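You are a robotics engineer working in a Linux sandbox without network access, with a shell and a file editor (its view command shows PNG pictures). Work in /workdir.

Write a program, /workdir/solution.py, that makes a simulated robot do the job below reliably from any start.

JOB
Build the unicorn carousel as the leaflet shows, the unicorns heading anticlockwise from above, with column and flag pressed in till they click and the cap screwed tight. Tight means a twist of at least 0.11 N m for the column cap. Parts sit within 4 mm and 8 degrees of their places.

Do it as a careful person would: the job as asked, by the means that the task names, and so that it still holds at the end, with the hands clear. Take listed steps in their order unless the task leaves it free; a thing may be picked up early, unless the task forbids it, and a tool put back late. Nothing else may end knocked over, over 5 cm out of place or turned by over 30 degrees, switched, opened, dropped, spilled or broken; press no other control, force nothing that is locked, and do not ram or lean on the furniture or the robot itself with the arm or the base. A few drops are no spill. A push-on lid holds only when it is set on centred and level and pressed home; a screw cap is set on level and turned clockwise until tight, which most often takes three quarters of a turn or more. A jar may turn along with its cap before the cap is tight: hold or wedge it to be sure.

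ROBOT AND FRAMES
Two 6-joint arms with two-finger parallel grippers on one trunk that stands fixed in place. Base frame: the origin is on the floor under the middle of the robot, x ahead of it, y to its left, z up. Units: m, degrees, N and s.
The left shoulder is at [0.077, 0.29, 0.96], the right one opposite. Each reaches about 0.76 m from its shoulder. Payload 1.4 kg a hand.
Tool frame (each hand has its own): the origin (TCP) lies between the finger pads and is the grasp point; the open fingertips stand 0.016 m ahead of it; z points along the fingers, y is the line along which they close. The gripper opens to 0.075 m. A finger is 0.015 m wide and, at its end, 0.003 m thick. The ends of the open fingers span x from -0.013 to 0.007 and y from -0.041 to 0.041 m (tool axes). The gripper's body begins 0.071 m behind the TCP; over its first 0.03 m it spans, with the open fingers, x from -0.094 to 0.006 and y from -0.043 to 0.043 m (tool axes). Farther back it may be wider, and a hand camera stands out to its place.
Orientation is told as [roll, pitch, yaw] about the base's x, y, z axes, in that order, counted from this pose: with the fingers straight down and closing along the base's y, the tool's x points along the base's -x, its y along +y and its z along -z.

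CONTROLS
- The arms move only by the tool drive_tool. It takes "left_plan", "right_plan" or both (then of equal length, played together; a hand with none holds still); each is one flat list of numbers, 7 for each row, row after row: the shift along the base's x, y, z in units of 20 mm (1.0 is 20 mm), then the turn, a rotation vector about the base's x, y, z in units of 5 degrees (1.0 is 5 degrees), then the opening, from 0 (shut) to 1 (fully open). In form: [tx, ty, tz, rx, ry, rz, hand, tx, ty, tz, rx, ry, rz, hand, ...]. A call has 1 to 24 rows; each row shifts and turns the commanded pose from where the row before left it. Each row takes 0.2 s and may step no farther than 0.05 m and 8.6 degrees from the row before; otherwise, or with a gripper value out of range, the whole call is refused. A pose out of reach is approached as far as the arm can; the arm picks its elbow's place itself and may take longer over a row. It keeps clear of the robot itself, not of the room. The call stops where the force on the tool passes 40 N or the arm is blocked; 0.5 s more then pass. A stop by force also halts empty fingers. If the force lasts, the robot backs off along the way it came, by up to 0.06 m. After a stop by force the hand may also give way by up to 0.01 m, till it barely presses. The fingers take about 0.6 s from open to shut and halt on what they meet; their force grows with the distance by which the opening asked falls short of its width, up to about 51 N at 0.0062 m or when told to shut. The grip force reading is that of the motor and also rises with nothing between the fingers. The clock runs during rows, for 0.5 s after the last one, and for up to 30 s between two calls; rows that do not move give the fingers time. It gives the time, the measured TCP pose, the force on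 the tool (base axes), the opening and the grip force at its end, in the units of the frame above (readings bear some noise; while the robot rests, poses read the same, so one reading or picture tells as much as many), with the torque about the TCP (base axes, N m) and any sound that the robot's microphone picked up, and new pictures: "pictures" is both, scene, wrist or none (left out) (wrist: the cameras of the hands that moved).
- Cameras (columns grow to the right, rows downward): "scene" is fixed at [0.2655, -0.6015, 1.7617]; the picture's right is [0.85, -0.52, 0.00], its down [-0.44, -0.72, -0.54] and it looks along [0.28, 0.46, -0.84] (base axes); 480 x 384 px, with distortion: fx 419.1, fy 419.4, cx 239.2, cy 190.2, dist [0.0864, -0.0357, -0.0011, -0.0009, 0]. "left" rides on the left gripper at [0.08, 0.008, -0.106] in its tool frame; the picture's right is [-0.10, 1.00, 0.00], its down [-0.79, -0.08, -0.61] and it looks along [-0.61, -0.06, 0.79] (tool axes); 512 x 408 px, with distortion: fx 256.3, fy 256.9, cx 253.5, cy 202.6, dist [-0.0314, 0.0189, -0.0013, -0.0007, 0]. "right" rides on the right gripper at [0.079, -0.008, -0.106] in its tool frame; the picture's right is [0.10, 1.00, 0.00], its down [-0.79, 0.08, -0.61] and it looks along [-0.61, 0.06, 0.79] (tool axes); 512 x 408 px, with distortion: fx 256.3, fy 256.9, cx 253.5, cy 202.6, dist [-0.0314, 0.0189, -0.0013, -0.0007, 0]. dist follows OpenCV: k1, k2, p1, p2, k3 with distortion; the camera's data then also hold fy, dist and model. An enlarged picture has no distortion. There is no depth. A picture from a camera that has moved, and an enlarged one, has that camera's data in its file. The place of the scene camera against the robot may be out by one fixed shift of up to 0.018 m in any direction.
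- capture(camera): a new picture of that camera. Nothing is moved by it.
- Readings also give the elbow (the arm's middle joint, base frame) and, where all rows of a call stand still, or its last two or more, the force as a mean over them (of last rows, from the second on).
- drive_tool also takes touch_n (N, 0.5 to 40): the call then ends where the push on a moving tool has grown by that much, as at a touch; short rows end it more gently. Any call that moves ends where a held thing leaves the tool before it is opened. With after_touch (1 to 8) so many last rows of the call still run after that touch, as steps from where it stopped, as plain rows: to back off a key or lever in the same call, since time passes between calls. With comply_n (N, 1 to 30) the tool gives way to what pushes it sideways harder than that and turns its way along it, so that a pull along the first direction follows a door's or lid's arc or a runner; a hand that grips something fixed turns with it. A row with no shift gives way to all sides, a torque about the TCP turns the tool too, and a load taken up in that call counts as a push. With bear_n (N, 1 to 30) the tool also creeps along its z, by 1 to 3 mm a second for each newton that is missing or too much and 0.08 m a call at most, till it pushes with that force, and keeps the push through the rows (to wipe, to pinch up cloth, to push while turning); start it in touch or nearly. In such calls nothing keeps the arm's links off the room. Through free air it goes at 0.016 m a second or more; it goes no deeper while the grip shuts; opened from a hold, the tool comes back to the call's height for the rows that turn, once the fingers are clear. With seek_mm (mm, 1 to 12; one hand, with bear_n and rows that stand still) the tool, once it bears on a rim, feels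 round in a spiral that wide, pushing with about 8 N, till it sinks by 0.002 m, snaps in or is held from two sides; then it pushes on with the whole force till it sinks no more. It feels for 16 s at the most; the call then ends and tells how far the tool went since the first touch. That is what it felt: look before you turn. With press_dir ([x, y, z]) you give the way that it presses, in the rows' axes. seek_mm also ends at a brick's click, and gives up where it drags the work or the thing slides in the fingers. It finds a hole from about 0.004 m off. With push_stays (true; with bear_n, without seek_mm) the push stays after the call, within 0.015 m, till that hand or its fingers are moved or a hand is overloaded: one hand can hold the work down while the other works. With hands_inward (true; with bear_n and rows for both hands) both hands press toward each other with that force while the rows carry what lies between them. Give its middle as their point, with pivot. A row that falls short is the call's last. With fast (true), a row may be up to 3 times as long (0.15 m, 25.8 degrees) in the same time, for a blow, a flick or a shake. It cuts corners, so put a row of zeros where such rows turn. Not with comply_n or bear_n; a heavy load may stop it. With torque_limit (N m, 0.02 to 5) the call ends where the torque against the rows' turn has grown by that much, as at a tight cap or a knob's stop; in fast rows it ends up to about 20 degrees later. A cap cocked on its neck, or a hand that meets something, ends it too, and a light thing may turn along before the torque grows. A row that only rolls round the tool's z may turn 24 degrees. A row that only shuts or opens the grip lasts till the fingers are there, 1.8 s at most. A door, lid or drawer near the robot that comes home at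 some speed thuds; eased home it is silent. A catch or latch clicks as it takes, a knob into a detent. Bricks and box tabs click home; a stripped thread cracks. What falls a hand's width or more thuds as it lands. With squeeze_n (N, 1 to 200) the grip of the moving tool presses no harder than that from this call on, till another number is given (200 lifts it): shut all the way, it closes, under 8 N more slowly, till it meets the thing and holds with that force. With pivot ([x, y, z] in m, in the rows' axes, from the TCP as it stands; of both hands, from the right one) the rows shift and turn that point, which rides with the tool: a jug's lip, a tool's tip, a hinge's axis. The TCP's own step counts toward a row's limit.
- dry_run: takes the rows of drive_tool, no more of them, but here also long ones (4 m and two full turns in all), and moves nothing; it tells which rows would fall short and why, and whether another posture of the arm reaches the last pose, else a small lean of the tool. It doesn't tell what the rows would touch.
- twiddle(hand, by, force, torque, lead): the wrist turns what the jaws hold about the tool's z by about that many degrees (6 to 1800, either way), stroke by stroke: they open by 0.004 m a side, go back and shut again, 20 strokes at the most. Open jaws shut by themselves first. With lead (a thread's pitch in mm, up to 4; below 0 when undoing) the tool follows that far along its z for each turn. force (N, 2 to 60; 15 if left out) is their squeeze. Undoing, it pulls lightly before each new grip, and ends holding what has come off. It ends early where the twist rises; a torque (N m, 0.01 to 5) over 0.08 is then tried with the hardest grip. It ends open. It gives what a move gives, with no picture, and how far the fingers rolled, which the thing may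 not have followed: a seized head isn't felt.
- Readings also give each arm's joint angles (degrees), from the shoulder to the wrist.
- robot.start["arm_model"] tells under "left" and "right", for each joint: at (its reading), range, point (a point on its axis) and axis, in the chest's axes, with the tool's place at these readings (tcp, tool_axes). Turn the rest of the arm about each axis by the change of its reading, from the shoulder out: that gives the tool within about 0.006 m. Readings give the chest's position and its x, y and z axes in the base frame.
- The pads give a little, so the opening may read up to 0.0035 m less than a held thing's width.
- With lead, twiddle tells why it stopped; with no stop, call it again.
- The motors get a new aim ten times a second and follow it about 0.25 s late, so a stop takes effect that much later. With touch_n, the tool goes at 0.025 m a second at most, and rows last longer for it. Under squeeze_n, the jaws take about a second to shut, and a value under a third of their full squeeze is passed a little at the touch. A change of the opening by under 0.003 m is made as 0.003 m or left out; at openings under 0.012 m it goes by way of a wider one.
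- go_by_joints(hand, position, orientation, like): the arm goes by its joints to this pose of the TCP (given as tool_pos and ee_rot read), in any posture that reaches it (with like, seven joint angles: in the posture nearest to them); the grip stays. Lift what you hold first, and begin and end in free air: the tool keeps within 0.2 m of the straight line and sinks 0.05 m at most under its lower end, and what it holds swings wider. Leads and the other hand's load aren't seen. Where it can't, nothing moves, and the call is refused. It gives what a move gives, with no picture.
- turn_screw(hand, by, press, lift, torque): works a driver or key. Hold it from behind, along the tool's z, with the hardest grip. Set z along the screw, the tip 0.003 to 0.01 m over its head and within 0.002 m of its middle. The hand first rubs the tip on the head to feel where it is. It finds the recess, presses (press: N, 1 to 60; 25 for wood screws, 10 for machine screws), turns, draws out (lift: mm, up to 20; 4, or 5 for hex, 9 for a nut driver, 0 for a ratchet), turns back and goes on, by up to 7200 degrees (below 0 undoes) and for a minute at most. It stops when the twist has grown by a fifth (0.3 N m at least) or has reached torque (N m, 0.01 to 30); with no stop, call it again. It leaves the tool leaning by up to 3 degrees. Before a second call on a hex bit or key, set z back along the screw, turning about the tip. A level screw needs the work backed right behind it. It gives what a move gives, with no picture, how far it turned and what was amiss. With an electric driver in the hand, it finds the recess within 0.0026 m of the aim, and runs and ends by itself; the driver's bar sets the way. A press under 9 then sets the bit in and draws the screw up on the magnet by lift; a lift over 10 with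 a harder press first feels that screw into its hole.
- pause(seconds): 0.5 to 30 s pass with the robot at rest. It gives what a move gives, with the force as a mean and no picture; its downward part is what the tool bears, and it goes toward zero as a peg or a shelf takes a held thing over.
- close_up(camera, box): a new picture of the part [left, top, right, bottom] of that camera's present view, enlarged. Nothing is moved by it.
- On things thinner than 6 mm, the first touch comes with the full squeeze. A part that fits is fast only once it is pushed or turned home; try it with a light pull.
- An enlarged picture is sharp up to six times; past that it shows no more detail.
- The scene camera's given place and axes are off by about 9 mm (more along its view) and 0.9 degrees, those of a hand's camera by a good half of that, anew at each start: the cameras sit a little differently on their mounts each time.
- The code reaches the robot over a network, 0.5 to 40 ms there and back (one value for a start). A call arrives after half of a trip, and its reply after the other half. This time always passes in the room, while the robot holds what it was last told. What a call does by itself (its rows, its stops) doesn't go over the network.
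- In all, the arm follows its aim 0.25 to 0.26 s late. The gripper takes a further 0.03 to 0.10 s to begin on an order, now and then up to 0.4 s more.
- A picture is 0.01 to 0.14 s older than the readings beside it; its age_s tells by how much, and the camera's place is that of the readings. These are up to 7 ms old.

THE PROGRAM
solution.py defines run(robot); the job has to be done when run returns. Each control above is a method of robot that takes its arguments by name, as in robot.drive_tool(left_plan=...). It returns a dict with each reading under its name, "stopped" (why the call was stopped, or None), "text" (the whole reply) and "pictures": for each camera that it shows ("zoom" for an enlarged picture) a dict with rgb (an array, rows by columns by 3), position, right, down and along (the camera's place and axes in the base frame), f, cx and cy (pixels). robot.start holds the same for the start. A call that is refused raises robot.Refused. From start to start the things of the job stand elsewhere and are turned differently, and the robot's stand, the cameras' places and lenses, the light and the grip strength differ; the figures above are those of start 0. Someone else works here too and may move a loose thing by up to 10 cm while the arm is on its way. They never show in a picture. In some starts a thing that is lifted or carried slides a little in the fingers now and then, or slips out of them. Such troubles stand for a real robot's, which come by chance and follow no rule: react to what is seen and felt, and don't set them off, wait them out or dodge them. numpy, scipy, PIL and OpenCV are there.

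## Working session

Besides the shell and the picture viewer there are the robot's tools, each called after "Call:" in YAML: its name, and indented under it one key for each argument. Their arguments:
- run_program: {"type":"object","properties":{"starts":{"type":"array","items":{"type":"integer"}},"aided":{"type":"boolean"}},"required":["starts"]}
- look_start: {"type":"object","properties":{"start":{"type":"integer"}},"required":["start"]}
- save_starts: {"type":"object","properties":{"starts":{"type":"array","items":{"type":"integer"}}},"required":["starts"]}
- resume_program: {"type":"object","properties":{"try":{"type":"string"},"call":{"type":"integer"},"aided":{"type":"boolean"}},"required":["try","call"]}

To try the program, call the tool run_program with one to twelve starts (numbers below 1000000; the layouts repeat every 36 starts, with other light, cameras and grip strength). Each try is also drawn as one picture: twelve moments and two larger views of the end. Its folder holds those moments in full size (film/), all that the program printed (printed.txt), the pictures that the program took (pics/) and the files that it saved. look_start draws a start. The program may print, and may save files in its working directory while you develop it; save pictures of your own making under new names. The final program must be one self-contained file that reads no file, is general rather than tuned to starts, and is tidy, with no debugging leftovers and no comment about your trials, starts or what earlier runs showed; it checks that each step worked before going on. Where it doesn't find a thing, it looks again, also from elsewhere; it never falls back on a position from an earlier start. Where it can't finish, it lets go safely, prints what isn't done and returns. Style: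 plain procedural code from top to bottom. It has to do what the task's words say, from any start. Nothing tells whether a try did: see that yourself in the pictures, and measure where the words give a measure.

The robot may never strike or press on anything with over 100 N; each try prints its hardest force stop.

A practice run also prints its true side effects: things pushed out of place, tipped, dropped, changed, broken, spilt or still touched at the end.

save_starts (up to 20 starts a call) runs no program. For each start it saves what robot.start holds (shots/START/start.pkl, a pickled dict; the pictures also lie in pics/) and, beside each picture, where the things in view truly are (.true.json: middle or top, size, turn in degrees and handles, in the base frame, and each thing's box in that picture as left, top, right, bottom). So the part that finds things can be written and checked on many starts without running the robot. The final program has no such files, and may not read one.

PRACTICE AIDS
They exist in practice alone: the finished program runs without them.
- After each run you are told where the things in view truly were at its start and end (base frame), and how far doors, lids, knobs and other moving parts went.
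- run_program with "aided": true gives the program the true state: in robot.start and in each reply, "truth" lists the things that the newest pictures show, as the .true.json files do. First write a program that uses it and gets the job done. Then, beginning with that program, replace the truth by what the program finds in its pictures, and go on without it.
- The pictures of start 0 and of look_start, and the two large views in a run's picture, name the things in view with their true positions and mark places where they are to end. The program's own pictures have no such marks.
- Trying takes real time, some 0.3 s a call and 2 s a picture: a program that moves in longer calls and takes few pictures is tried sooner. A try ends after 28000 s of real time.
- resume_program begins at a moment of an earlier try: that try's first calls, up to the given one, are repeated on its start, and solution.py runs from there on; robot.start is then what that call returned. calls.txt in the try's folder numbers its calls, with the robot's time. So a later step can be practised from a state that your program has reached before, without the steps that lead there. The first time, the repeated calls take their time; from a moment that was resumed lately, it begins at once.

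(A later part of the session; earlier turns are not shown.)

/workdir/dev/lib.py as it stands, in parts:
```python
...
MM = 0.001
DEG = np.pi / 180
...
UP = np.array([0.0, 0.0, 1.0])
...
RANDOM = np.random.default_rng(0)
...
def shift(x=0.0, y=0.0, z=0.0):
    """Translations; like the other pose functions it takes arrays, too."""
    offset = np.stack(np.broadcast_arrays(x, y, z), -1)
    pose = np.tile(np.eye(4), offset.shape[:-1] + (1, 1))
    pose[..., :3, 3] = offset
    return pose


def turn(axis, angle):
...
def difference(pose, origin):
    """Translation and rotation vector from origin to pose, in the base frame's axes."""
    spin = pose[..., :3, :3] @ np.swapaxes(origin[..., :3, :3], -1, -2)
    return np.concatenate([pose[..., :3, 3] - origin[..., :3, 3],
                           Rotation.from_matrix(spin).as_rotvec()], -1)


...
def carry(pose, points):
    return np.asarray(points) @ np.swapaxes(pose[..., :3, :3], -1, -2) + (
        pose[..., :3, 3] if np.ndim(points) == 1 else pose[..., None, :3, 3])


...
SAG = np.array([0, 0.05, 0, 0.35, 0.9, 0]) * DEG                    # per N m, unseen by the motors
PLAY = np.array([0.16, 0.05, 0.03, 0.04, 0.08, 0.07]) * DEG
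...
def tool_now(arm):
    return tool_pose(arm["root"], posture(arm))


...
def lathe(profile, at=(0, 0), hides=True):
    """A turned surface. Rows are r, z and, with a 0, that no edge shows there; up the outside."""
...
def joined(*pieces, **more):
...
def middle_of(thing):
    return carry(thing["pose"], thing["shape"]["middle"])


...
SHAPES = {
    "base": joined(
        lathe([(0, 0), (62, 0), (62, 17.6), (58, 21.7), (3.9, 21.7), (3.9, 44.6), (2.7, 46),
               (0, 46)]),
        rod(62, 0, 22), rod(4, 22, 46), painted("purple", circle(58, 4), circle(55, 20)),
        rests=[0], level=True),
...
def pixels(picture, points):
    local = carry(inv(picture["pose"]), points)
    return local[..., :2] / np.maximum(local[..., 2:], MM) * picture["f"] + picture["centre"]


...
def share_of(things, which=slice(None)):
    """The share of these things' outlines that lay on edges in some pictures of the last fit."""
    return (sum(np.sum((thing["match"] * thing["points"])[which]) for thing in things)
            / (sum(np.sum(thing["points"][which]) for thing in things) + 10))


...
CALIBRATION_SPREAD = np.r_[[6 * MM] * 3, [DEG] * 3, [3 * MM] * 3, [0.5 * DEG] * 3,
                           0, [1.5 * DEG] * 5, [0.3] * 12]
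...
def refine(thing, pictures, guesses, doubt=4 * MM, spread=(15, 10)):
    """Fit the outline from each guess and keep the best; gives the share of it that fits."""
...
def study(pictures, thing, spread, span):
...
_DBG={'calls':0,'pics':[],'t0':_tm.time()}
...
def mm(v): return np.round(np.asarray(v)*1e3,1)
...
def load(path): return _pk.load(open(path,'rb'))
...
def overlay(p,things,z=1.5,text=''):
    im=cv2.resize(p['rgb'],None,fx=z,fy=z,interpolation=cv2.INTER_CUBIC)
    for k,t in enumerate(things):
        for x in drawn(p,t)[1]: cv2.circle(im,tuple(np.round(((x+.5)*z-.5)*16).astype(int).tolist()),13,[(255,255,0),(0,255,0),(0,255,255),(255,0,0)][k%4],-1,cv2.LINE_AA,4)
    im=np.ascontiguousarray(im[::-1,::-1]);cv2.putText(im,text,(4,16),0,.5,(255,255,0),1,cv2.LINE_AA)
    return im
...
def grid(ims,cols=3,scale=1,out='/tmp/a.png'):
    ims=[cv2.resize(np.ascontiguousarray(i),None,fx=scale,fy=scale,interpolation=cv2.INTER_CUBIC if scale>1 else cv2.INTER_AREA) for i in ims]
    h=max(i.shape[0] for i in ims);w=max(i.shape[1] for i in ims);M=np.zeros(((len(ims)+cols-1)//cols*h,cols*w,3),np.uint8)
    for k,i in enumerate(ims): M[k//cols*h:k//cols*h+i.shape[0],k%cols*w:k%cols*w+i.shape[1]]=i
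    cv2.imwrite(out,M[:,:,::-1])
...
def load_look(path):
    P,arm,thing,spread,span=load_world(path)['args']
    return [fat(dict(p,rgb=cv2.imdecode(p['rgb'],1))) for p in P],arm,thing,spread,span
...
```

View /tmp/a.png

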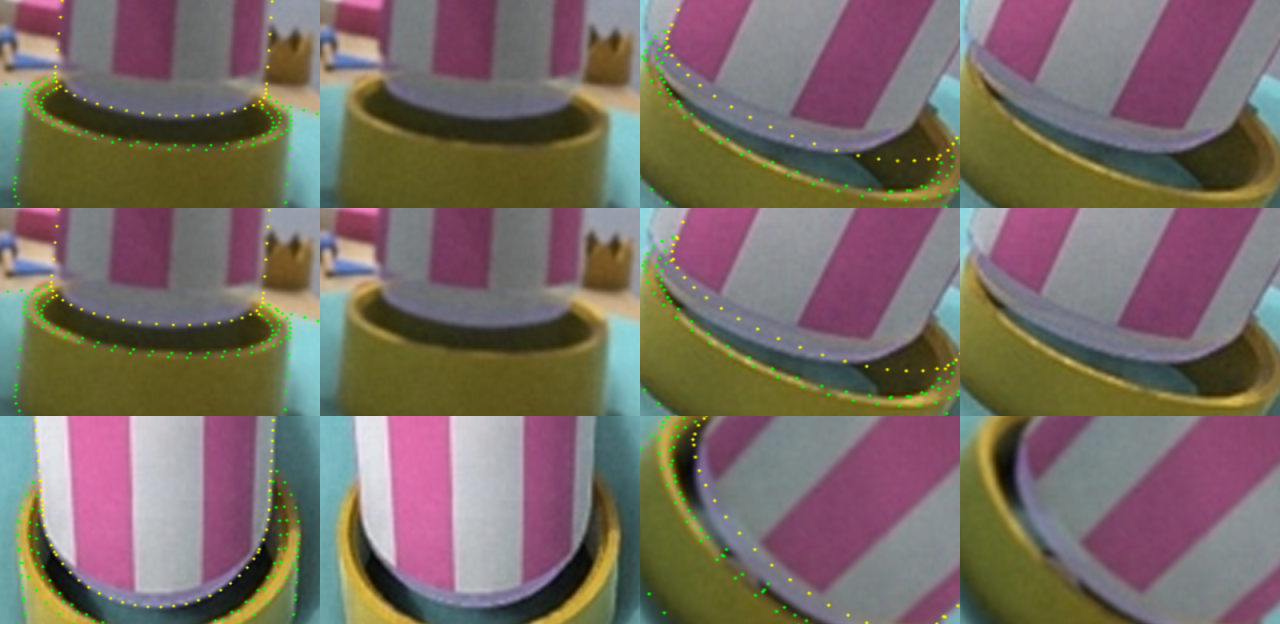

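```bash
cd /workdir && cat > dev/o9.py <<'E'
from lib import *
import lib,sys,glob,re
def shape(rows): return {**SHAPES['column'],**{k:v for k,v in joined(lathe(rows)).items() if k in('faces','rims')}}
old=SHAPES['column']
tail=[(22.1, 3.9), (22.1, 108.8), (17.7, 121, 0), (13.5, 128, 0),(16.7, 129.6), (12.9, 130, 0), (12.9, 159), (0, 159)]
V={'old':old,'new':shape([(0,0),(21,0)]+tail)}
lib.say=lambda *a:0;lib._DBG['draw']=0
for run,ns in (('067_start12',('0301','0313','0340','0424','0439')),('067_start15',('0341','0352')),('067_start10',None),('067_start13',None)):
  if ns is None: ns=['%04d'%int(x) for x in re.findall(r'\[(\d+)\|\d+\] look column',open(f'/workdir/runs/{run}/log.txt').read())][:3:2]
  for n in ns:
    for name,sh in V.items():
      try: P,arm,thing,spread,span=load_look(f'/workdir/runs/{run}/looks/{n}.pkl')
      except FileNotFoundError: continue
      thing['shape']=sh;p0=thing['pose']
      study(P,thing,spread,span);s0=share_of([thing]);p1=thing['pose'];m=thing['match']
      pads=tool_now(arm)@shift(z=8*MM);res=[]
      for k in range(25):
        g=pads@shift(RANDOM.normal(0,.003),0,RANDOM.normal(0,.003))@turn(Y,RANDOM.normal(0,3*DEG))@inv(pads)@p0
        res.append((refine(thing,P,[g],1.5*MM,(3,3)),thing['pose'],thing['match']))
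      res.sort(key=lambda r:-r[0])
      print(run[-7:],n,name,f'{s0:.2f}',m,mm(p1-p0)[:3,3],'|',*[f"{s:.2f} {mm(p-p0)[:3,3]}" for s,p,m in res[:3]])
E
./py o9.py
```

```text
start12 0301 old 0.56 [0.61 0.57] [ 1.1  0.  -1.6] | 0.69 [0.3 2.1 2.5] 0.69 [0.3 2.2 2.5] 0.69 [0.3 2.2 2.5]
start12 0301 new 0.48 [0.45 0.58] [ 1.2  0.2 -3.1] | 0.66 [2.6 4.7 3.8] 0.60 [0.3 2.4 2.4] 0.60 [2.6 5.9 5.4]
start12 0313 old 0.63 [0.66 0.68] [ 0.  -0.   0.1] | 0.67 [ 0.2 -0.5  0.4] 0.66 [ 0.3 -0.3  0.4] 0.65 [ 0.1 -0.6  0.5]
start12 0313 new 0.51 [0.49 0.6 ] [-0.  -0.  -1.8] | 0.64 [0.2 0.4 3.4] 0.64 [-0.1  0.8  2.6] 0.64 [1.9 3.7 2.4]
start12 0340 old 0.63 [0.69 0.65] [0. 0. 0.] | 0.66 [ 0.1 -0.4  0.7] 0.65 [ 0.  -0.6  0.6] 0.65 [0.2 1.1 4.7]
start12 0340 new 0.53 [0.5  0.63] [ 0.   0.1 -1.2] | 0.63 [1.4 4.6 2.2] 0.62 [-0.3 -0.5 -4.8] 0.62 [-0.1  0.9  2.4]
start12 0439 old 0.71 [0.86 0.47] [-0.  -0.1 -0.1] | 0.77 [ 0.5  0.8 -0.1] 0.77 [ 1.   0.5 -0.3] 0.76 [ 0.6  0.5 -0. ]
start12 0439 new 0.69 [0.8  0.54] [-0.  -0.1 -0.1] | 0.69 [0.5 0.  0.1] 0.68 [-3.4  1.4 -1.7] 0.68 [ 0.7  0.2 -0.6]
start15 0341 old 0.56 [0.49 0.74] [ 0.7  1.5 -0.7] | 0.68 [ 0.6  0.9 -2.1] 0.66 [ 0.9  1.1 -2.9] 0.65 [ 0.9  1.7 -0.7]
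start15 0341 new 0.63 [0.63 0.69] [ 0.8  1.3 -0.9] | 0.63 [ 0.2 -0.1 -0. ] 0.53 [ 1.  -0.1  1.5] 0.52 [-0.4 -2.4 -2.5]
start15 0352 old 0.63 [0.61 0.71] [-0.3 -0.  -0. ] | 0.69 [-0.1 -0.4  0.9] 0.68 [ 0.1 -0.4 -0.7] 0.68 [-0.7 -0.8 -0.6]
start15 0352 new 0.63 [0.64 0.66] [ 0.2 -0.8 -0.2] | 0.60 [-1.3 -2.3  1.2] 0.59 [-1.3 -2.9 -0. ] 0.59 [-1.2 -2.6 -0.2]
start10 0244 old 0.46 [0.45 0.5 ] [ 0.6 -2.2  0.7] | 0.57 [ 0.6 -3.   1.7] 0.54 [ 0.5 -3.2  1.8] 0.53 [ 0.5 -3.1  1.6]
start10 0244 new 0.43 [0.42 0.47] [ 0.7 -1.8 -2.4] | 0.50 [-0.2 -2.8 -5. ] 0.48 [ 0.3 -2.9 -4.5] 0.48 [-1.5 -7.5 -6. ]
start10 0252 old 0.60 [0.71 0.52] [0.1 1.  0.4] | 0.70 [ 1.1 -1.1  0.2] 0.67 [0.  4.4 1.1] 0.66 [1.2 0.2 3.2]
start10 0252 new 0.53 [0.64 0.44] [-0.3  0.4 -0.2] | 0.64 [ 0.2  0.1 -1.1] 0.63 [-0.4  1.  -0.1] 0.62 [ 0.6 -0.8  0.1]
start13 0294 old 0.59 [0.67 0.53] [ 0.6 -0.9  1.6] | 0.70 [2.  1.9 1.5] 0.62 [ 0.7 -0.2  1.8] 0.61 [0.8 4.7 2.5]
start13 0294 new 0.57 [0.64 0.51] [1.1 1.2 2. ] | 0.64 [2.2 0.8 2.2] 0.63 [2.  0.8 1.6] 0.62 [2.1 0.9 2.3]
start13 0304 old 0.68 [0.62 0.82] [-0.1 -0.3 -0.1] | 0.75 [-0.1 -0.8 -1.5] 0.73 [ 0.4 -0.3  0. ] 0.73 [ 0.4 -0.   0.1]
start13 0304 new 0.71 [0.65 0.83] [-0.2 -0.5 -0.1] | 0.77 [ 0.  -0.5 -1.4] 0.75 [ 0.2 -0.1  0.1] 0.73 [0.3 0.2 0.3]
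```

```bash
cd /workdir && cat > dev/o8.py <<'E'
from lib import *
import lib
lib.say=lambda *a:0;lib._DBG['draw']=0
ims=[]
for run,n in (('067_start12','0301'),('067_start10','0244'),('067_start15','0341')):
    P,arm,thing,spread,span=load_look(f'/workdir/runs/{run}/looks/{n}.pkl')
    study(P,thing,spread,span);print(mm(arm['width']),mm(inv(arm['grip'])[:3,3]),np.linalg.eigvals(thing['squash'][:3,:3]))
    for p in P:
        z=2;im=overlay(p,[thing],z)[::-1,::-1]
        c=(pixels(p,carry(thing['pose'],.05*UP))*z).astype(int);h=int(.075*p['f']/norm(middle_of(thing)-p['pose'][:3,3])*z)
        M=np.array([[250/h,0,210-c[0]*250/h],[0,250/h,250-c[1]*250/h]]);ims.append(cv2.warpAffine(np.ascontiguousarray(im),M,(420,500),flags=cv2.INTER_AREA)[::-1,::-1])
grid(ims[0::2]+ims[1::2],3,1)
E
./py o8.py
```

```text
40.0 [ 1.7 12.3 53.1] [0.92 1.02 1.02]
40.5 [-0.8  8.5 58. ] [0.93 1.02 1.02]
40.7 [ 0.8  4.5 67.4] [0.94 1.02 1.02]
```

View /tmp/a.png

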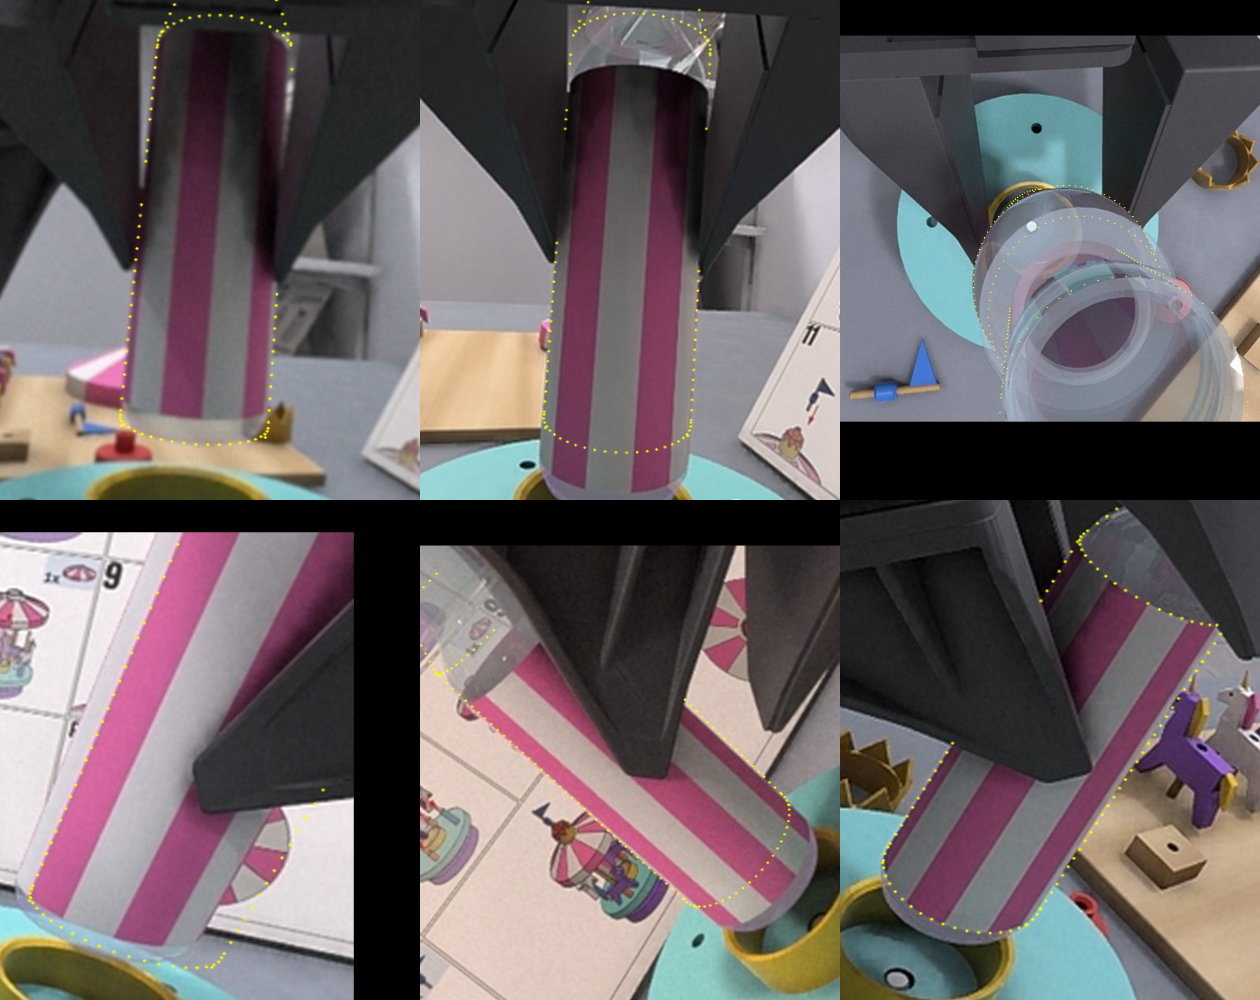

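```bash
cd /workdir && grep -h " cal right" runs/06[3-7]*/log.txt | cut -c1-150 | sort -u | head -12; python3 - <<'E'
import pickle,glob,numpy as np
np.set_printoptions(precision=1,suppress=True,linewidth=200)
import sys;sys.path.insert(0,'dev')
from lib import *
for f in sorted(glob.glob('runs/067*/s01.pkl'))+['runs/067_start11/end.pkl']:
    D=pickle.load(open(f,'rb'));v=[]
    for a in D['arms']:
        d=inv(a['stand'])@a['root'];m=inv(a['given mount'])@a['mount']
        x=np.r_[difference(d,np.eye(4)),difference(m,np.eye(4)),a['offset'],a['sag']/(SAG+1e-12)-1,a['play']/PLAY-1]/(CALIBRATION_SPREAD+1e-9)
        x[[12,18,20,23]]=0;v.append((round(abs(x).max(),1),int(abs(x).argmax()),round(norm(x),1)))
    print(f,v)
E
```

```text
[49|112] cal right 0 [3.7 2.5 1.4 2.1 1.5 2.3 0.8 2.7 3.9 1.7 1.8 1.3 1.2 1.8 1.1 0.9 1.3 1.7] [158.95 153.98 154.26]
[50|108] cal right 0 [3.5 1.3 1.  1.2 1.6 1.8 1.3 1.1 0.6 1.8 1.9 1.3 2.8 1.5 1.7 1.8 2.1 1.6] [134.05 138.32 149.03]
[50|116] cal right 0 [3.1 1.  2.3 1.2 0.9 1.6 2.5 0.9 1.1 3.  2.2 1.2 1.5 2.1 2.6 1.5 0.8 2.4] [120.94 119.77 125.73]
[50|117] cal right 0 [2.4 1.9 2.7 2.3 2.5 1.8 1.9 2.6 1.6 2.3 2.6 0.8 0.7 2.6 1.3 2.  1.9 0.7] [124.61 131.54 147.63]
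[50|119] cal right 0 [3.  1.7 3.3 2.8 3.7 3.5 1.9 1.8 3.8 2.2 2.1 1.2 2.3 1.1 1.2 2.2 1.4 1.1] [141.29 134.87 137.44]
[50|124] cal right 0 [2.  1.5 1.4 1.2 1.8 1.8 1.5 1.1 3.  1.2 3.4 3.7 2.8 4.6 4.5 3.1 2.2 3.6] [121.4  125.12 130.38]
[51|114] cal right 0 [2.4 1.3 2.6 1.1 2.1 1.9 0.7 2.7 1.4 1.9 1.6 0.9 1.6 2.5 0.7 1.6 1.4 2.3] [116.84 121.16 129.95]
[51|115] cal right 0 [3.  1.9 2.  1.2 1.5 1.2 1.5 1.6 0.8 1.1 0.8 1.1 0.9 1.7 1.2 1.7 1.5 0.9] [119.8  117.23 121.13]
[51|117] cal right 0 [3.6 1.8 2.1 2.8 1.2 3.7 0.9 1.2 1.1 1.5 1.6 2.2 2.  1.2 1.4 3.2 0.8 1.8] [145.77 141.62 144.53]
[51|119] cal right 0 [1.6 0.4 2.4 2.3 2.  1.2 1.7 2.7 1.8 2.2 1.6 1.7 1.4 1.4 2.1 1.8 1.5 2.9] [110.48 109.83 113.  ]
[52|121] cal right 0 [2.1 1.  1.3 0.8 1.3 0.7 1.7 1.6 1.4 0.7 1.1 1.4 0.9 0.5 1.4 1.6 1.3 0.9] [143.73 138.12 139.59]
[52|123] cal right 0 [3.1 1.5 1.5 1.  2.5 1.8 1.6 1.7 0.8 1.3 1.8 1.8 0.5 1.9 1.4 1.9 1.6 2.5] [127.66 127.17 135.2 ]
runs/067_start10/s01.pkl [(np.float64(2.5), 15, np.float64(4.4)), (np.float64(2.7), 8, np.float64(4.8))]
runs/067_start12/s01.pkl [(np.float64(2.1), 17, np.float64(3.2)), (np.float64(2.2), 8, np.float64(3.5))]
runs/067_start13/s01.pkl [(np.float64(2.2), 15, np.float64(4.7)), (np.float64(1.4), 16, np.float64(3.2))]
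runs/067_start14/s01.pkl [(np.float64(3.7), 17, np.float64(5.1)), (np.float64(3.1), 8, np.float64(5.8))]
runs/067_start15/s01.pkl [(np.float64(1.3), 17, np.float64(3.8)), (np.float64(2.7), 17, np.float64(5.6))]
runs/067_start11/end.pkl [(np.float64(5.2), 2, np.float64(10.8)), (np.float64(0.0), 19, np.float64(0.0))]
```

```bash
cd /workdir && ls && wc -l src/* && cat src/70_search.py
```

```text
build.py
dev
lg
mont.py
pics
py
runs
shots
solution.py
src
start0
   108 src/10_poses.py
   116 src/20_arm.py
   183 src/30_motion.py
   110 src/40_shapes.py
   158 src/45_parts.py
   167 src/50_room.py
   305 src/60_vision.py
   157 src/65_views.py
   334 src/70_search.py
   284 src/75_plans.py
   542 src/80_handling.py
   250 src/85_turning.py
   105 src/87_headings.py
   278 src/90_steps.py
    45 src/99_run.py
  3142 total
# ------------------------------------------------------------------------------- finding things

# Ranges of hue and saturation and the least brightness, with the table's grey as 1.
COLOURS = {"purple": (250, 295, 0.33, 1, 0.45), "teal": (140, 185, 0.18, 1, 0.6),
           "blue": (200, 235, 0.4, 1, 0.4), "red": (345, 9, 0.35, 1, 0.5),
           "orange": (9, 29, 0.64, 1, 0.5), "gold": (30, 55, 0.64, 1, 0.4),
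           "brass": (31, 55, 0.55, 1, 0.35), "wood": (22, 50, 0.3, 0.68, 0.7),
           "pink": (310, 350, 0.25, 0.8, 0.6), "white": (0, 359.99, 0, 0.27, 1.25)}


def coloured(picture, colour, lenience=0.0):
    if "hsv" not in picture:
        picture["hsv"] = cv2.split(cv2.cvtColor(picture["smooth"] / picture["arm"]["grey"],
                                                cv2.COLOR_RGB2HSV))
    hue, saturation, value = picture["hsv"]
    first, last, dull, vivid, dark = COLOURS[colour]
    return (((hue - first) % 360 <= (last - first) % 360) & (saturation >= dull - lenience)
            & (saturation <= vivid) & (value > dark - 2.5 * lenience))


def uncovered(picture, things, boards):
    """A mask of the picture that is 0 where the hands or these things are."""
    mask = np.ones(picture["rgb"].shape[:2], np.uint8)
    hands = moved_balls(inv(picture["pose"]), picture["hands"])
    for (x, y, z, radius) in hands[hands[:, 2] > 0.02]:
        spot = np.array([x, y]) / z * picture["f"] + picture["centre"]
        cv2.circle(mask, np.int32(spot).tolist(), int(1.1 * radius / z * picture["f"]), 0, -1)
    for thing in things:
        for solid in thing["shape"]["solids"][thing["kind"].endswith("board") and not boards:]:
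            points = carry(thing["pose"], corners_of(solid))
            if carry(inv(picture["pose"]), points)[:, 2].max() > 0.02:
                hull = cv2.convexHull(np.int32(pixels(picture, points).clip(-9000, 9000)))
                cv2.fillConvexPoly(mask, hull, 0)
    return cv2.erode(mask, np.ones((5, 5)))


def evidence(pictures, thing, decoys=()):
    """For each picture and colour of the thing: 1 where it shows, -1 where not, 0 if in doubt."""
    known = [one for one in all_but(thing) if one["sure"]] + list(decoys)
    maps = []
    for picture in pictures:
        free = uncovered(picture, known, thing["kind"] == "board")
        blur = max(1, MM * picture["scale"])
        maps.append([])
        for colour, _ in thing["shape"]["paint"]:
            value = np.maximum(2.0 * coloured(picture, colour), coloured(picture, "white")) - 1
            value = cv2.dilate(np.float32(value), np.ones((2 * round(blur) + 1,) * 2)) * free
            maps[-1].append(np.pad(cv2.GaussianBlur(value, (0, 0), 1.3 * blur), 1))
    return maps


def support(pictures, maps, shape, poses):
    """For each pose and picture, how well the colours agree, from -1 to 1."""
    def values(picture, image, points):
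        return sample(image, pixels(picture, carry(poses, points)) + 1)

    scores = []
    for picture, images in zip(pictures, maps):
        means = [values(picture, image, points).mean(1)
                 for image, (_, points) in zip(images, shape["paint"])]
        scores.append(0.5 * means[0] + 0.5 * np.mean(means, axis=0))
        if "surround" in shape:
            scores[-1] -= values(picture, images[0], shape["surround"] * MM).clip(0).mean(1)
    return np.array(scores).T


def resting(shape, rest, rows):
    """Poses on the table. Rows are x, y, lift, yaw and two tilts."""
    x, y, lift, yaw, roll, pitch = rows.T
    poses = (shift(x, y) @ turn(X, roll) @ turn(Y, pitch) @ turn(Z, yaw) @ turn(X, rest * DEG)
             @ shift(*-shape["paint"][0][1].mean(0)))
    poses[:, 2, 3] += TABLE + abs(lift) - carry(poses, shape["corners"])[..., 2].min(1)
    return poses


def search(thing, pictures, maps):
    """The poses, one for each way of lying, that fit the colours best; the best comes first."""
    shape, found = thing["shape"], []
    height = TABLE + min(shape["middle"][2], 0.02)
    seeds = np.vstack([on_level(picture, np.argwhere(images[0] > 0.2)[:, ::-1] - 1, height)
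                       for picture, images in zip(pictures, maps)])
    low, high = WORLD["middle"] + shape.get("area", ((-0.3, -0.7), (0.45, 0.7)))
    seeds = seeds[((seeds[:, :2] > low) & (seeds[:, :2] < high)).all(1)]
    if not len(seeds):
        return []
    _, first = np.unique(np.round(seeds / (shape["radius"] / 8)), axis=0, return_index=True)
    free = np.array([1, 1, 0, 1, 0, 0] if shape.get("level") else [1] * 6)
    spread = np.r_[[0.3 * shape["radius"]] * 2, 4 * MM, 0.7, [min(0.12, 0.004 / shape["radius"])] * 2]
    for rest in shape["rests"]:
        rows = RANDOM.normal(0, spread * [1, 1, 1, 10, 0.5, 0.5], (3000, 6)) * free
        rows[:, :2] += seeds[RANDOM.choice(first, 3000), :2]
        for step in 0.72 ** np.arange(9):
            rows[:, :2] = rows[:, :2].clip(low, high)
            poses = resting(shape, rest, rows)
            scores = support(pictures, maps, shape, poses).clip(-0.4).sum(1)
            scores -= 0.05 * norm(rows[:, [2, 4, 5]] / [0.01, 0.2, 0.2], axis=1) ** 2
            best = np.argsort(-scores)[:int(60 * step) + 5]
            steps = RANDOM.normal(0, step * spread, (400, 6)) * RANDOM.integers(0, 2, (400, 6))
            rows = np.r_[rows[best], rows[RANDOM.choice(best, 400)] + steps * free]
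        found.append((scores[best[0]], poses[best[0]]))
    thing["scores"] = sorted([score for score, _ in found])[::-1]  #D
    return [pose for _, pose in sorted(found, key=lambda pair: -pair[0])]


def variants(thing, pose):
    """The pose turned in the ways that the thing's colours cannot tell apart."""
    centre = shift(*carry(pose, thing["shape"]["paint"][0][1].mean(0)))
    return [centre @ turn(Z, yaw * DEG) @ inv(centre) @ pose
            for yaw in thing["shape"].get("yaws", [0])]


def refine(thing, pictures, guesses, doubt=4 * MM, spread=(15, 10)):
    """Fit the outline from each guess and keep the best; gives the share of it that fits."""
    if thing["shape"].get("level"):
        spread = (20, 20, 1), (0.3, 0.3, 10)
    cameras, best = [picture["pose"] for picture in pictures], (-1, thing["pose"])
    for guess in guesses:
        thing["pose"] = guess
        fit(pictures, [([thing], doubt)],
            [near(thing, *spread)] + [near(picture, 0.8, 0.15) for picture in pictures])
        best = max(best, (share_of([thing]), thing["pose"]), key=lambda pair: pair[0])
        for picture, camera in zip(pictures, cameras):
            picture["pose"] = camera
    thing["pose"] = best[1]
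    return best[0]


def ground_under(points):
    """The height of the table, the board or the carousel's top below each point."""
    heights = np.full(np.shape(points)[:-1], TABLE)
    for board in things_of("pole board", "unicorn board"):
        heights[(abs(carry(inv(board["pose"]), points)[..., :2]) < [0.139, 0.134]).all(-1)] += BOARD * MM
    for thing in things_of("base") + [deck for deck in things_of("deck") if deck["placed"]]:
        solid = thing["shape"]["solids"][0]
        over = norm((points - thing["pose"][:3, 3])[..., :2], axis=-1) < solid[6]
        heights[over] = thing["pose"][2, 3] + 2 * solid[5]
    return heights


def lay_down(thing, pictures):
    """Move a loose thing along the line of sight till it rests on the table or on a board."""
    corners = carry(thing["pose"], thing["shape"]["corners"])
    gap = (corners[:, 2] - ground_under(corners + 4 * MM * unit(middle_of(thing) - corners))).min()
    if gap < -4 * MM:
        gap = corners[:, 2].min() - ground_under(middle_of(thing)[None])[0]
    flat = abs(wrapped(lean(thing["pose"]), 90 * DEG)) < 3 * DEG or thing["kind"] == "flag"
    if -8 * MM < gap < (5 * MM if flat else 0):
        sight = unit(sum(unit(picture["pose"][:3, 3] - middle_of(thing)) for picture in pictures))
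        step = sight * sight[2] / (sight[2] ** 2 + 0.2)       # a level view tells no distance
        thing["pose"] = shift(-gap * step[0], -gap * step[1], -gap) @ thing["pose"]
    say("gap", mm(gap))  #D


def colour_share(pictures, thing):
    """Of a thing's coloured points that nothing else hides, the share that shows its colour."""
    others, hits = [one for one in all_but(thing) if one["sure"]], [0]
    for picture, (colour, local) in itertools.product(pictures, thing["shape"]["paint"]):
        points, eye = carry(thing["pose"], local), picture["pose"][:3, 3]
        seen = ~hidden_by_balls(picture["hands"], points, eye) & ~hidden_by_things(others, points, eye)
        shown = sample(np.float32(coloured(picture, colour, 0.1)), pixels(picture, points)[None])
        hits.extend(shown[0, seen])
    return np.mean(hits)


def recognise(thing, pictures):
    """Find a thing's exact pose in close pictures; tells whether it is there."""
    maps, before = evidence(pictures, thing), thing["pose"]
    share = refine(thing, pictures, [before]) if thing["sure"] else 0
    for _ in range(2):
        if share < 0.72:
            guesses = [variant for pose in search(thing, pictures, maps)
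                       for variant in variants(thing, pose)]
            share = refine(thing, pictures, guesses + [thing["pose"]])
    colours = support(pictures, maps, thing["shape"], thing["pose"][None]).mean()
    say("recognise", thing["kind"], f"share {share:.2f} colours {colours:.2f}", mm(middle_of(thing)), f"lean {lean(thing['pose']) / DEG:.1f} moved {norm(difference(thing['pose'], before)[:3]) / MM:.1f}")  #D
    thing["sure"] = (share > 0.5 and colours > 0.1
                     or share > 0.75 and colour_share(pictures, thing) > 0.3)
    if thing["sure"]:
        lay_down(thing, pictures)
    else:
        thing["pose"] = before
    return thing["sure"]


def nearer_arm(point):
    return min(WORLD["arms"], key=lambda arm: norm(arm["stand"][:3, 3] - point))


def views_of(thing, margin=0.015):
    """Pictures of a thing from two sides."""
    centre, radius = middle_of(thing), thing["shape"]["radius"]
    arm = min(WORLD["arms"], key=lambda arm: bool(arm["held"]) + norm(arm["stand"][:3, 3] - centre))
    park(other(arm))
    _DBG["tag"] = (thing["kind"], _DBG["calls"], thing["pose"].copy())  #D
    corners = thing["shape"]["corners"]
    points = centre + 0.8 * (carry(thing["pose"], RANDOM.choice(corners, 24)) - centre)
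    postures = viewpoints(arm, centre, radius + margin, (0.17 + radius, 0.36 + radius), (25, 85))
    return [snap(arm, centre, radius + margin)
            for _ in tour(arm, postures, points, all_but(thing), 2, 0.3 + radius)]


def survey(arms, xs, ys, count):
    """Pictures of a part of the table; each arm takes those of its own side."""
    pictures = []
    _DBG["tag"] = None  #D
    for arm in arms:
        park(other(arm))
        points = lattice(xs, ys, [TABLE + 0.01])
        points = points[(points[:, 1] * arm["sign"] > -0.1) | (len(arms) == 1)]
        postures = viewpoints(arm, points, 0.1, (0.3, 0.5), (35, 90))
        pictures += [snap(arm) for _ in tour(arm, postures, points, WORLD["things"], count, 0.42)]
    return pictures


def survey_table():
    x, y = WORLD["middle"]
    return survey(WORLD["arms"], x + np.arange(-0.2, 0.32, 0.05), y + np.arange(-0.56, 0.55, 0.05), 7)


def spot(thing, pictures):
    """Look closely at the likeliest places of a thing in these pictures, till it is found."""
    decoys = []
    for _ in range(3):
        for pose in search(thing, pictures, evidence(pictures, thing, decoys))[:1]:
            thing.update(pose=pose, sure=False)
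            if recognise(thing, views_of(thing)):
                return True
            decoys.append(dict(thing))
    return False


def locate(thing):
    """Make sure of where a loose thing is: where it was, else near by, else anywhere."""
    if recognise(thing, views_of(thing)):
        return
    centre, offsets = middle_of(thing), np.arange(-0.15, 0.16, 0.05)
    if not (spot(thing, survey([nearer_arm(centre)], centre[0] + offsets, centre[1] + offsets, 3))
            or spot(thing, survey_table())):
        raise Trouble(f"the {thing['kind']} is not to be found")


def best_pictures(pictures, thing, count=5):
    return sorted(pictures, key=lambda picture: -len(drawn(picture, thing)[0]))[:count]


def find_large(kind, pictures):
    """Something large enough to be fitted in the survey's pictures, with more of them if need be."""
    thing = new_thing(kind, np.eye(4))
    for needed in (0.7, 0.65, 0.6, 0.55, 0.5):
        for pose in search(thing, pictures, evidence(pictures, thing)):
            thing["pose"] = pose
            share = refine(thing, best_pictures(pictures, thing), variants(thing, pose), 0.012)
            say(kind, f"{share:.2f}", mm(middle_of(thing)))  #D
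            if share > needed:
                thing["sure"] = True
                return
            if needed < 0.68:
                pictures += views_of(thing)
    raise Trouble(f"the {kind} is not to be found")


def find_small(kind, pictures):
    thing = new_thing(kind, np.eye(4))
    for _ in range(2):
        if spot(thing, pictures):
            return
        pictures += survey_table()
    raise Trouble(f"the {kind} is not to be found")


def stock_boards(pictures):
    """Tell the two boards apart and put in the poles and unicorns that stand on them."""
    shape = SHAPES["unicorn board"]
    maps = evidence(pictures, {"kind": "unicorn board", "shape": shape})
    stable = max(things_of("board"), key=lambda board: support(
        pictures, maps, shape, board["pose"] @ turn(Z, np.arange(4) * 90 * DEG)).sum(1).max())
    for board in things_of("board"):
        board["kind"] = "unicorn board" if board is stable else "pole board"
        board["shape"] = SHAPES[board["kind"]]
        options = board["pose"] @ turn(Z, np.arange(4) * 90 * DEG)
        if board is stable:
            options = [options[support(pictures, maps, shape, options).sum(1).argmax()]]
        share = refine(board, best_pictures(pictures, board), options, 0.006)
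        say(board["kind"], f"{share:.2f}", dg(bearing(board["pose"][:3, 0])))  #D
    rack, stable = things_of("pole board")[0]["pose"], things_of("unicorn board")[0]["pose"]
    poses = np.array([stable @ shift(x * MM, y * MM, BOARD * MM) @ turn(Z, np.pi)
                      for x, y in UNICORN_PEGS])
    probe = {"kind": "purple unicorn", "shape": SHAPES["purple unicorn"]}
    purple = support(pictures, evidence(pictures, probe), probe["shape"], poses).sum(1)
    say("purple", purple)  #D
    for pose, score in zip(poses, purple):
        kind = "purple unicorn" if score > np.median(purple) else "white unicorn"
        new_thing(kind, pose)["sure"] = True
    for x, y in RACK_HOLES:
        new_thing("pole", rack @ shift(x * MM, y * MM, BOARD * MM))["sure"] = True


def find_base():
    """Find the base by its colour and calibrate the arms on it."""
    for arm in WORLD["arms"]:
        park(arm)
    base = new_thing("base", np.eye(4))
    points = lattice(np.arange(0.3, 0.7, 0.06), np.arange(-0.18, 0.2, 0.06), [TABLE])
    for arm in WORLD["arms"] * 2:
        park(other(arm))
        postures = viewpoints(arm, points.mean(0), 0.13, (0.36, 0.5), (50, 90))
        pictures = [snap(arm) for _ in tour(arm, postures, points, WORLD["things"], 2, 0.42)]
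        for pose in search(base, pictures, evidence(pictures, base)):
            base["pose"] = pose
            things_of("walls")[0]["pose"] = shift(*pose[:2, 3], TABLE)
            if calibrate(base):
                base.update(sure=True, home=base["pose"])
                WORLD["middle"] = base["pose"][:2, 3]
                return
    raise Trouble("the base is not to be found")


def take_stock():
    """Find everything on the table, keeping high above it until it is known."""
    new_thing("stand", np.eye(4))
    new_thing("walls", shift(0.45, 0.1, TABLE))
    unknown = new_thing("unknown", np.eye(4))
    find_base()
    pictures = survey_table()
    WORLD["tiles"] = pictures  #D
    find_large("leaflet", pictures)
    for kind in ("deck", "canopy", "column"):
        find_small(kind, pictures)
    find_large("board", pictures)
    find_large("board", pictures)
    stock_boards(pictures)
    for kind in ["disc", "cap", "crown", "flag"] + ["long straw", "short straw"] * 2:
        find_small(kind, pictures)
    WORLD["things"] = all_but(unknown)
```

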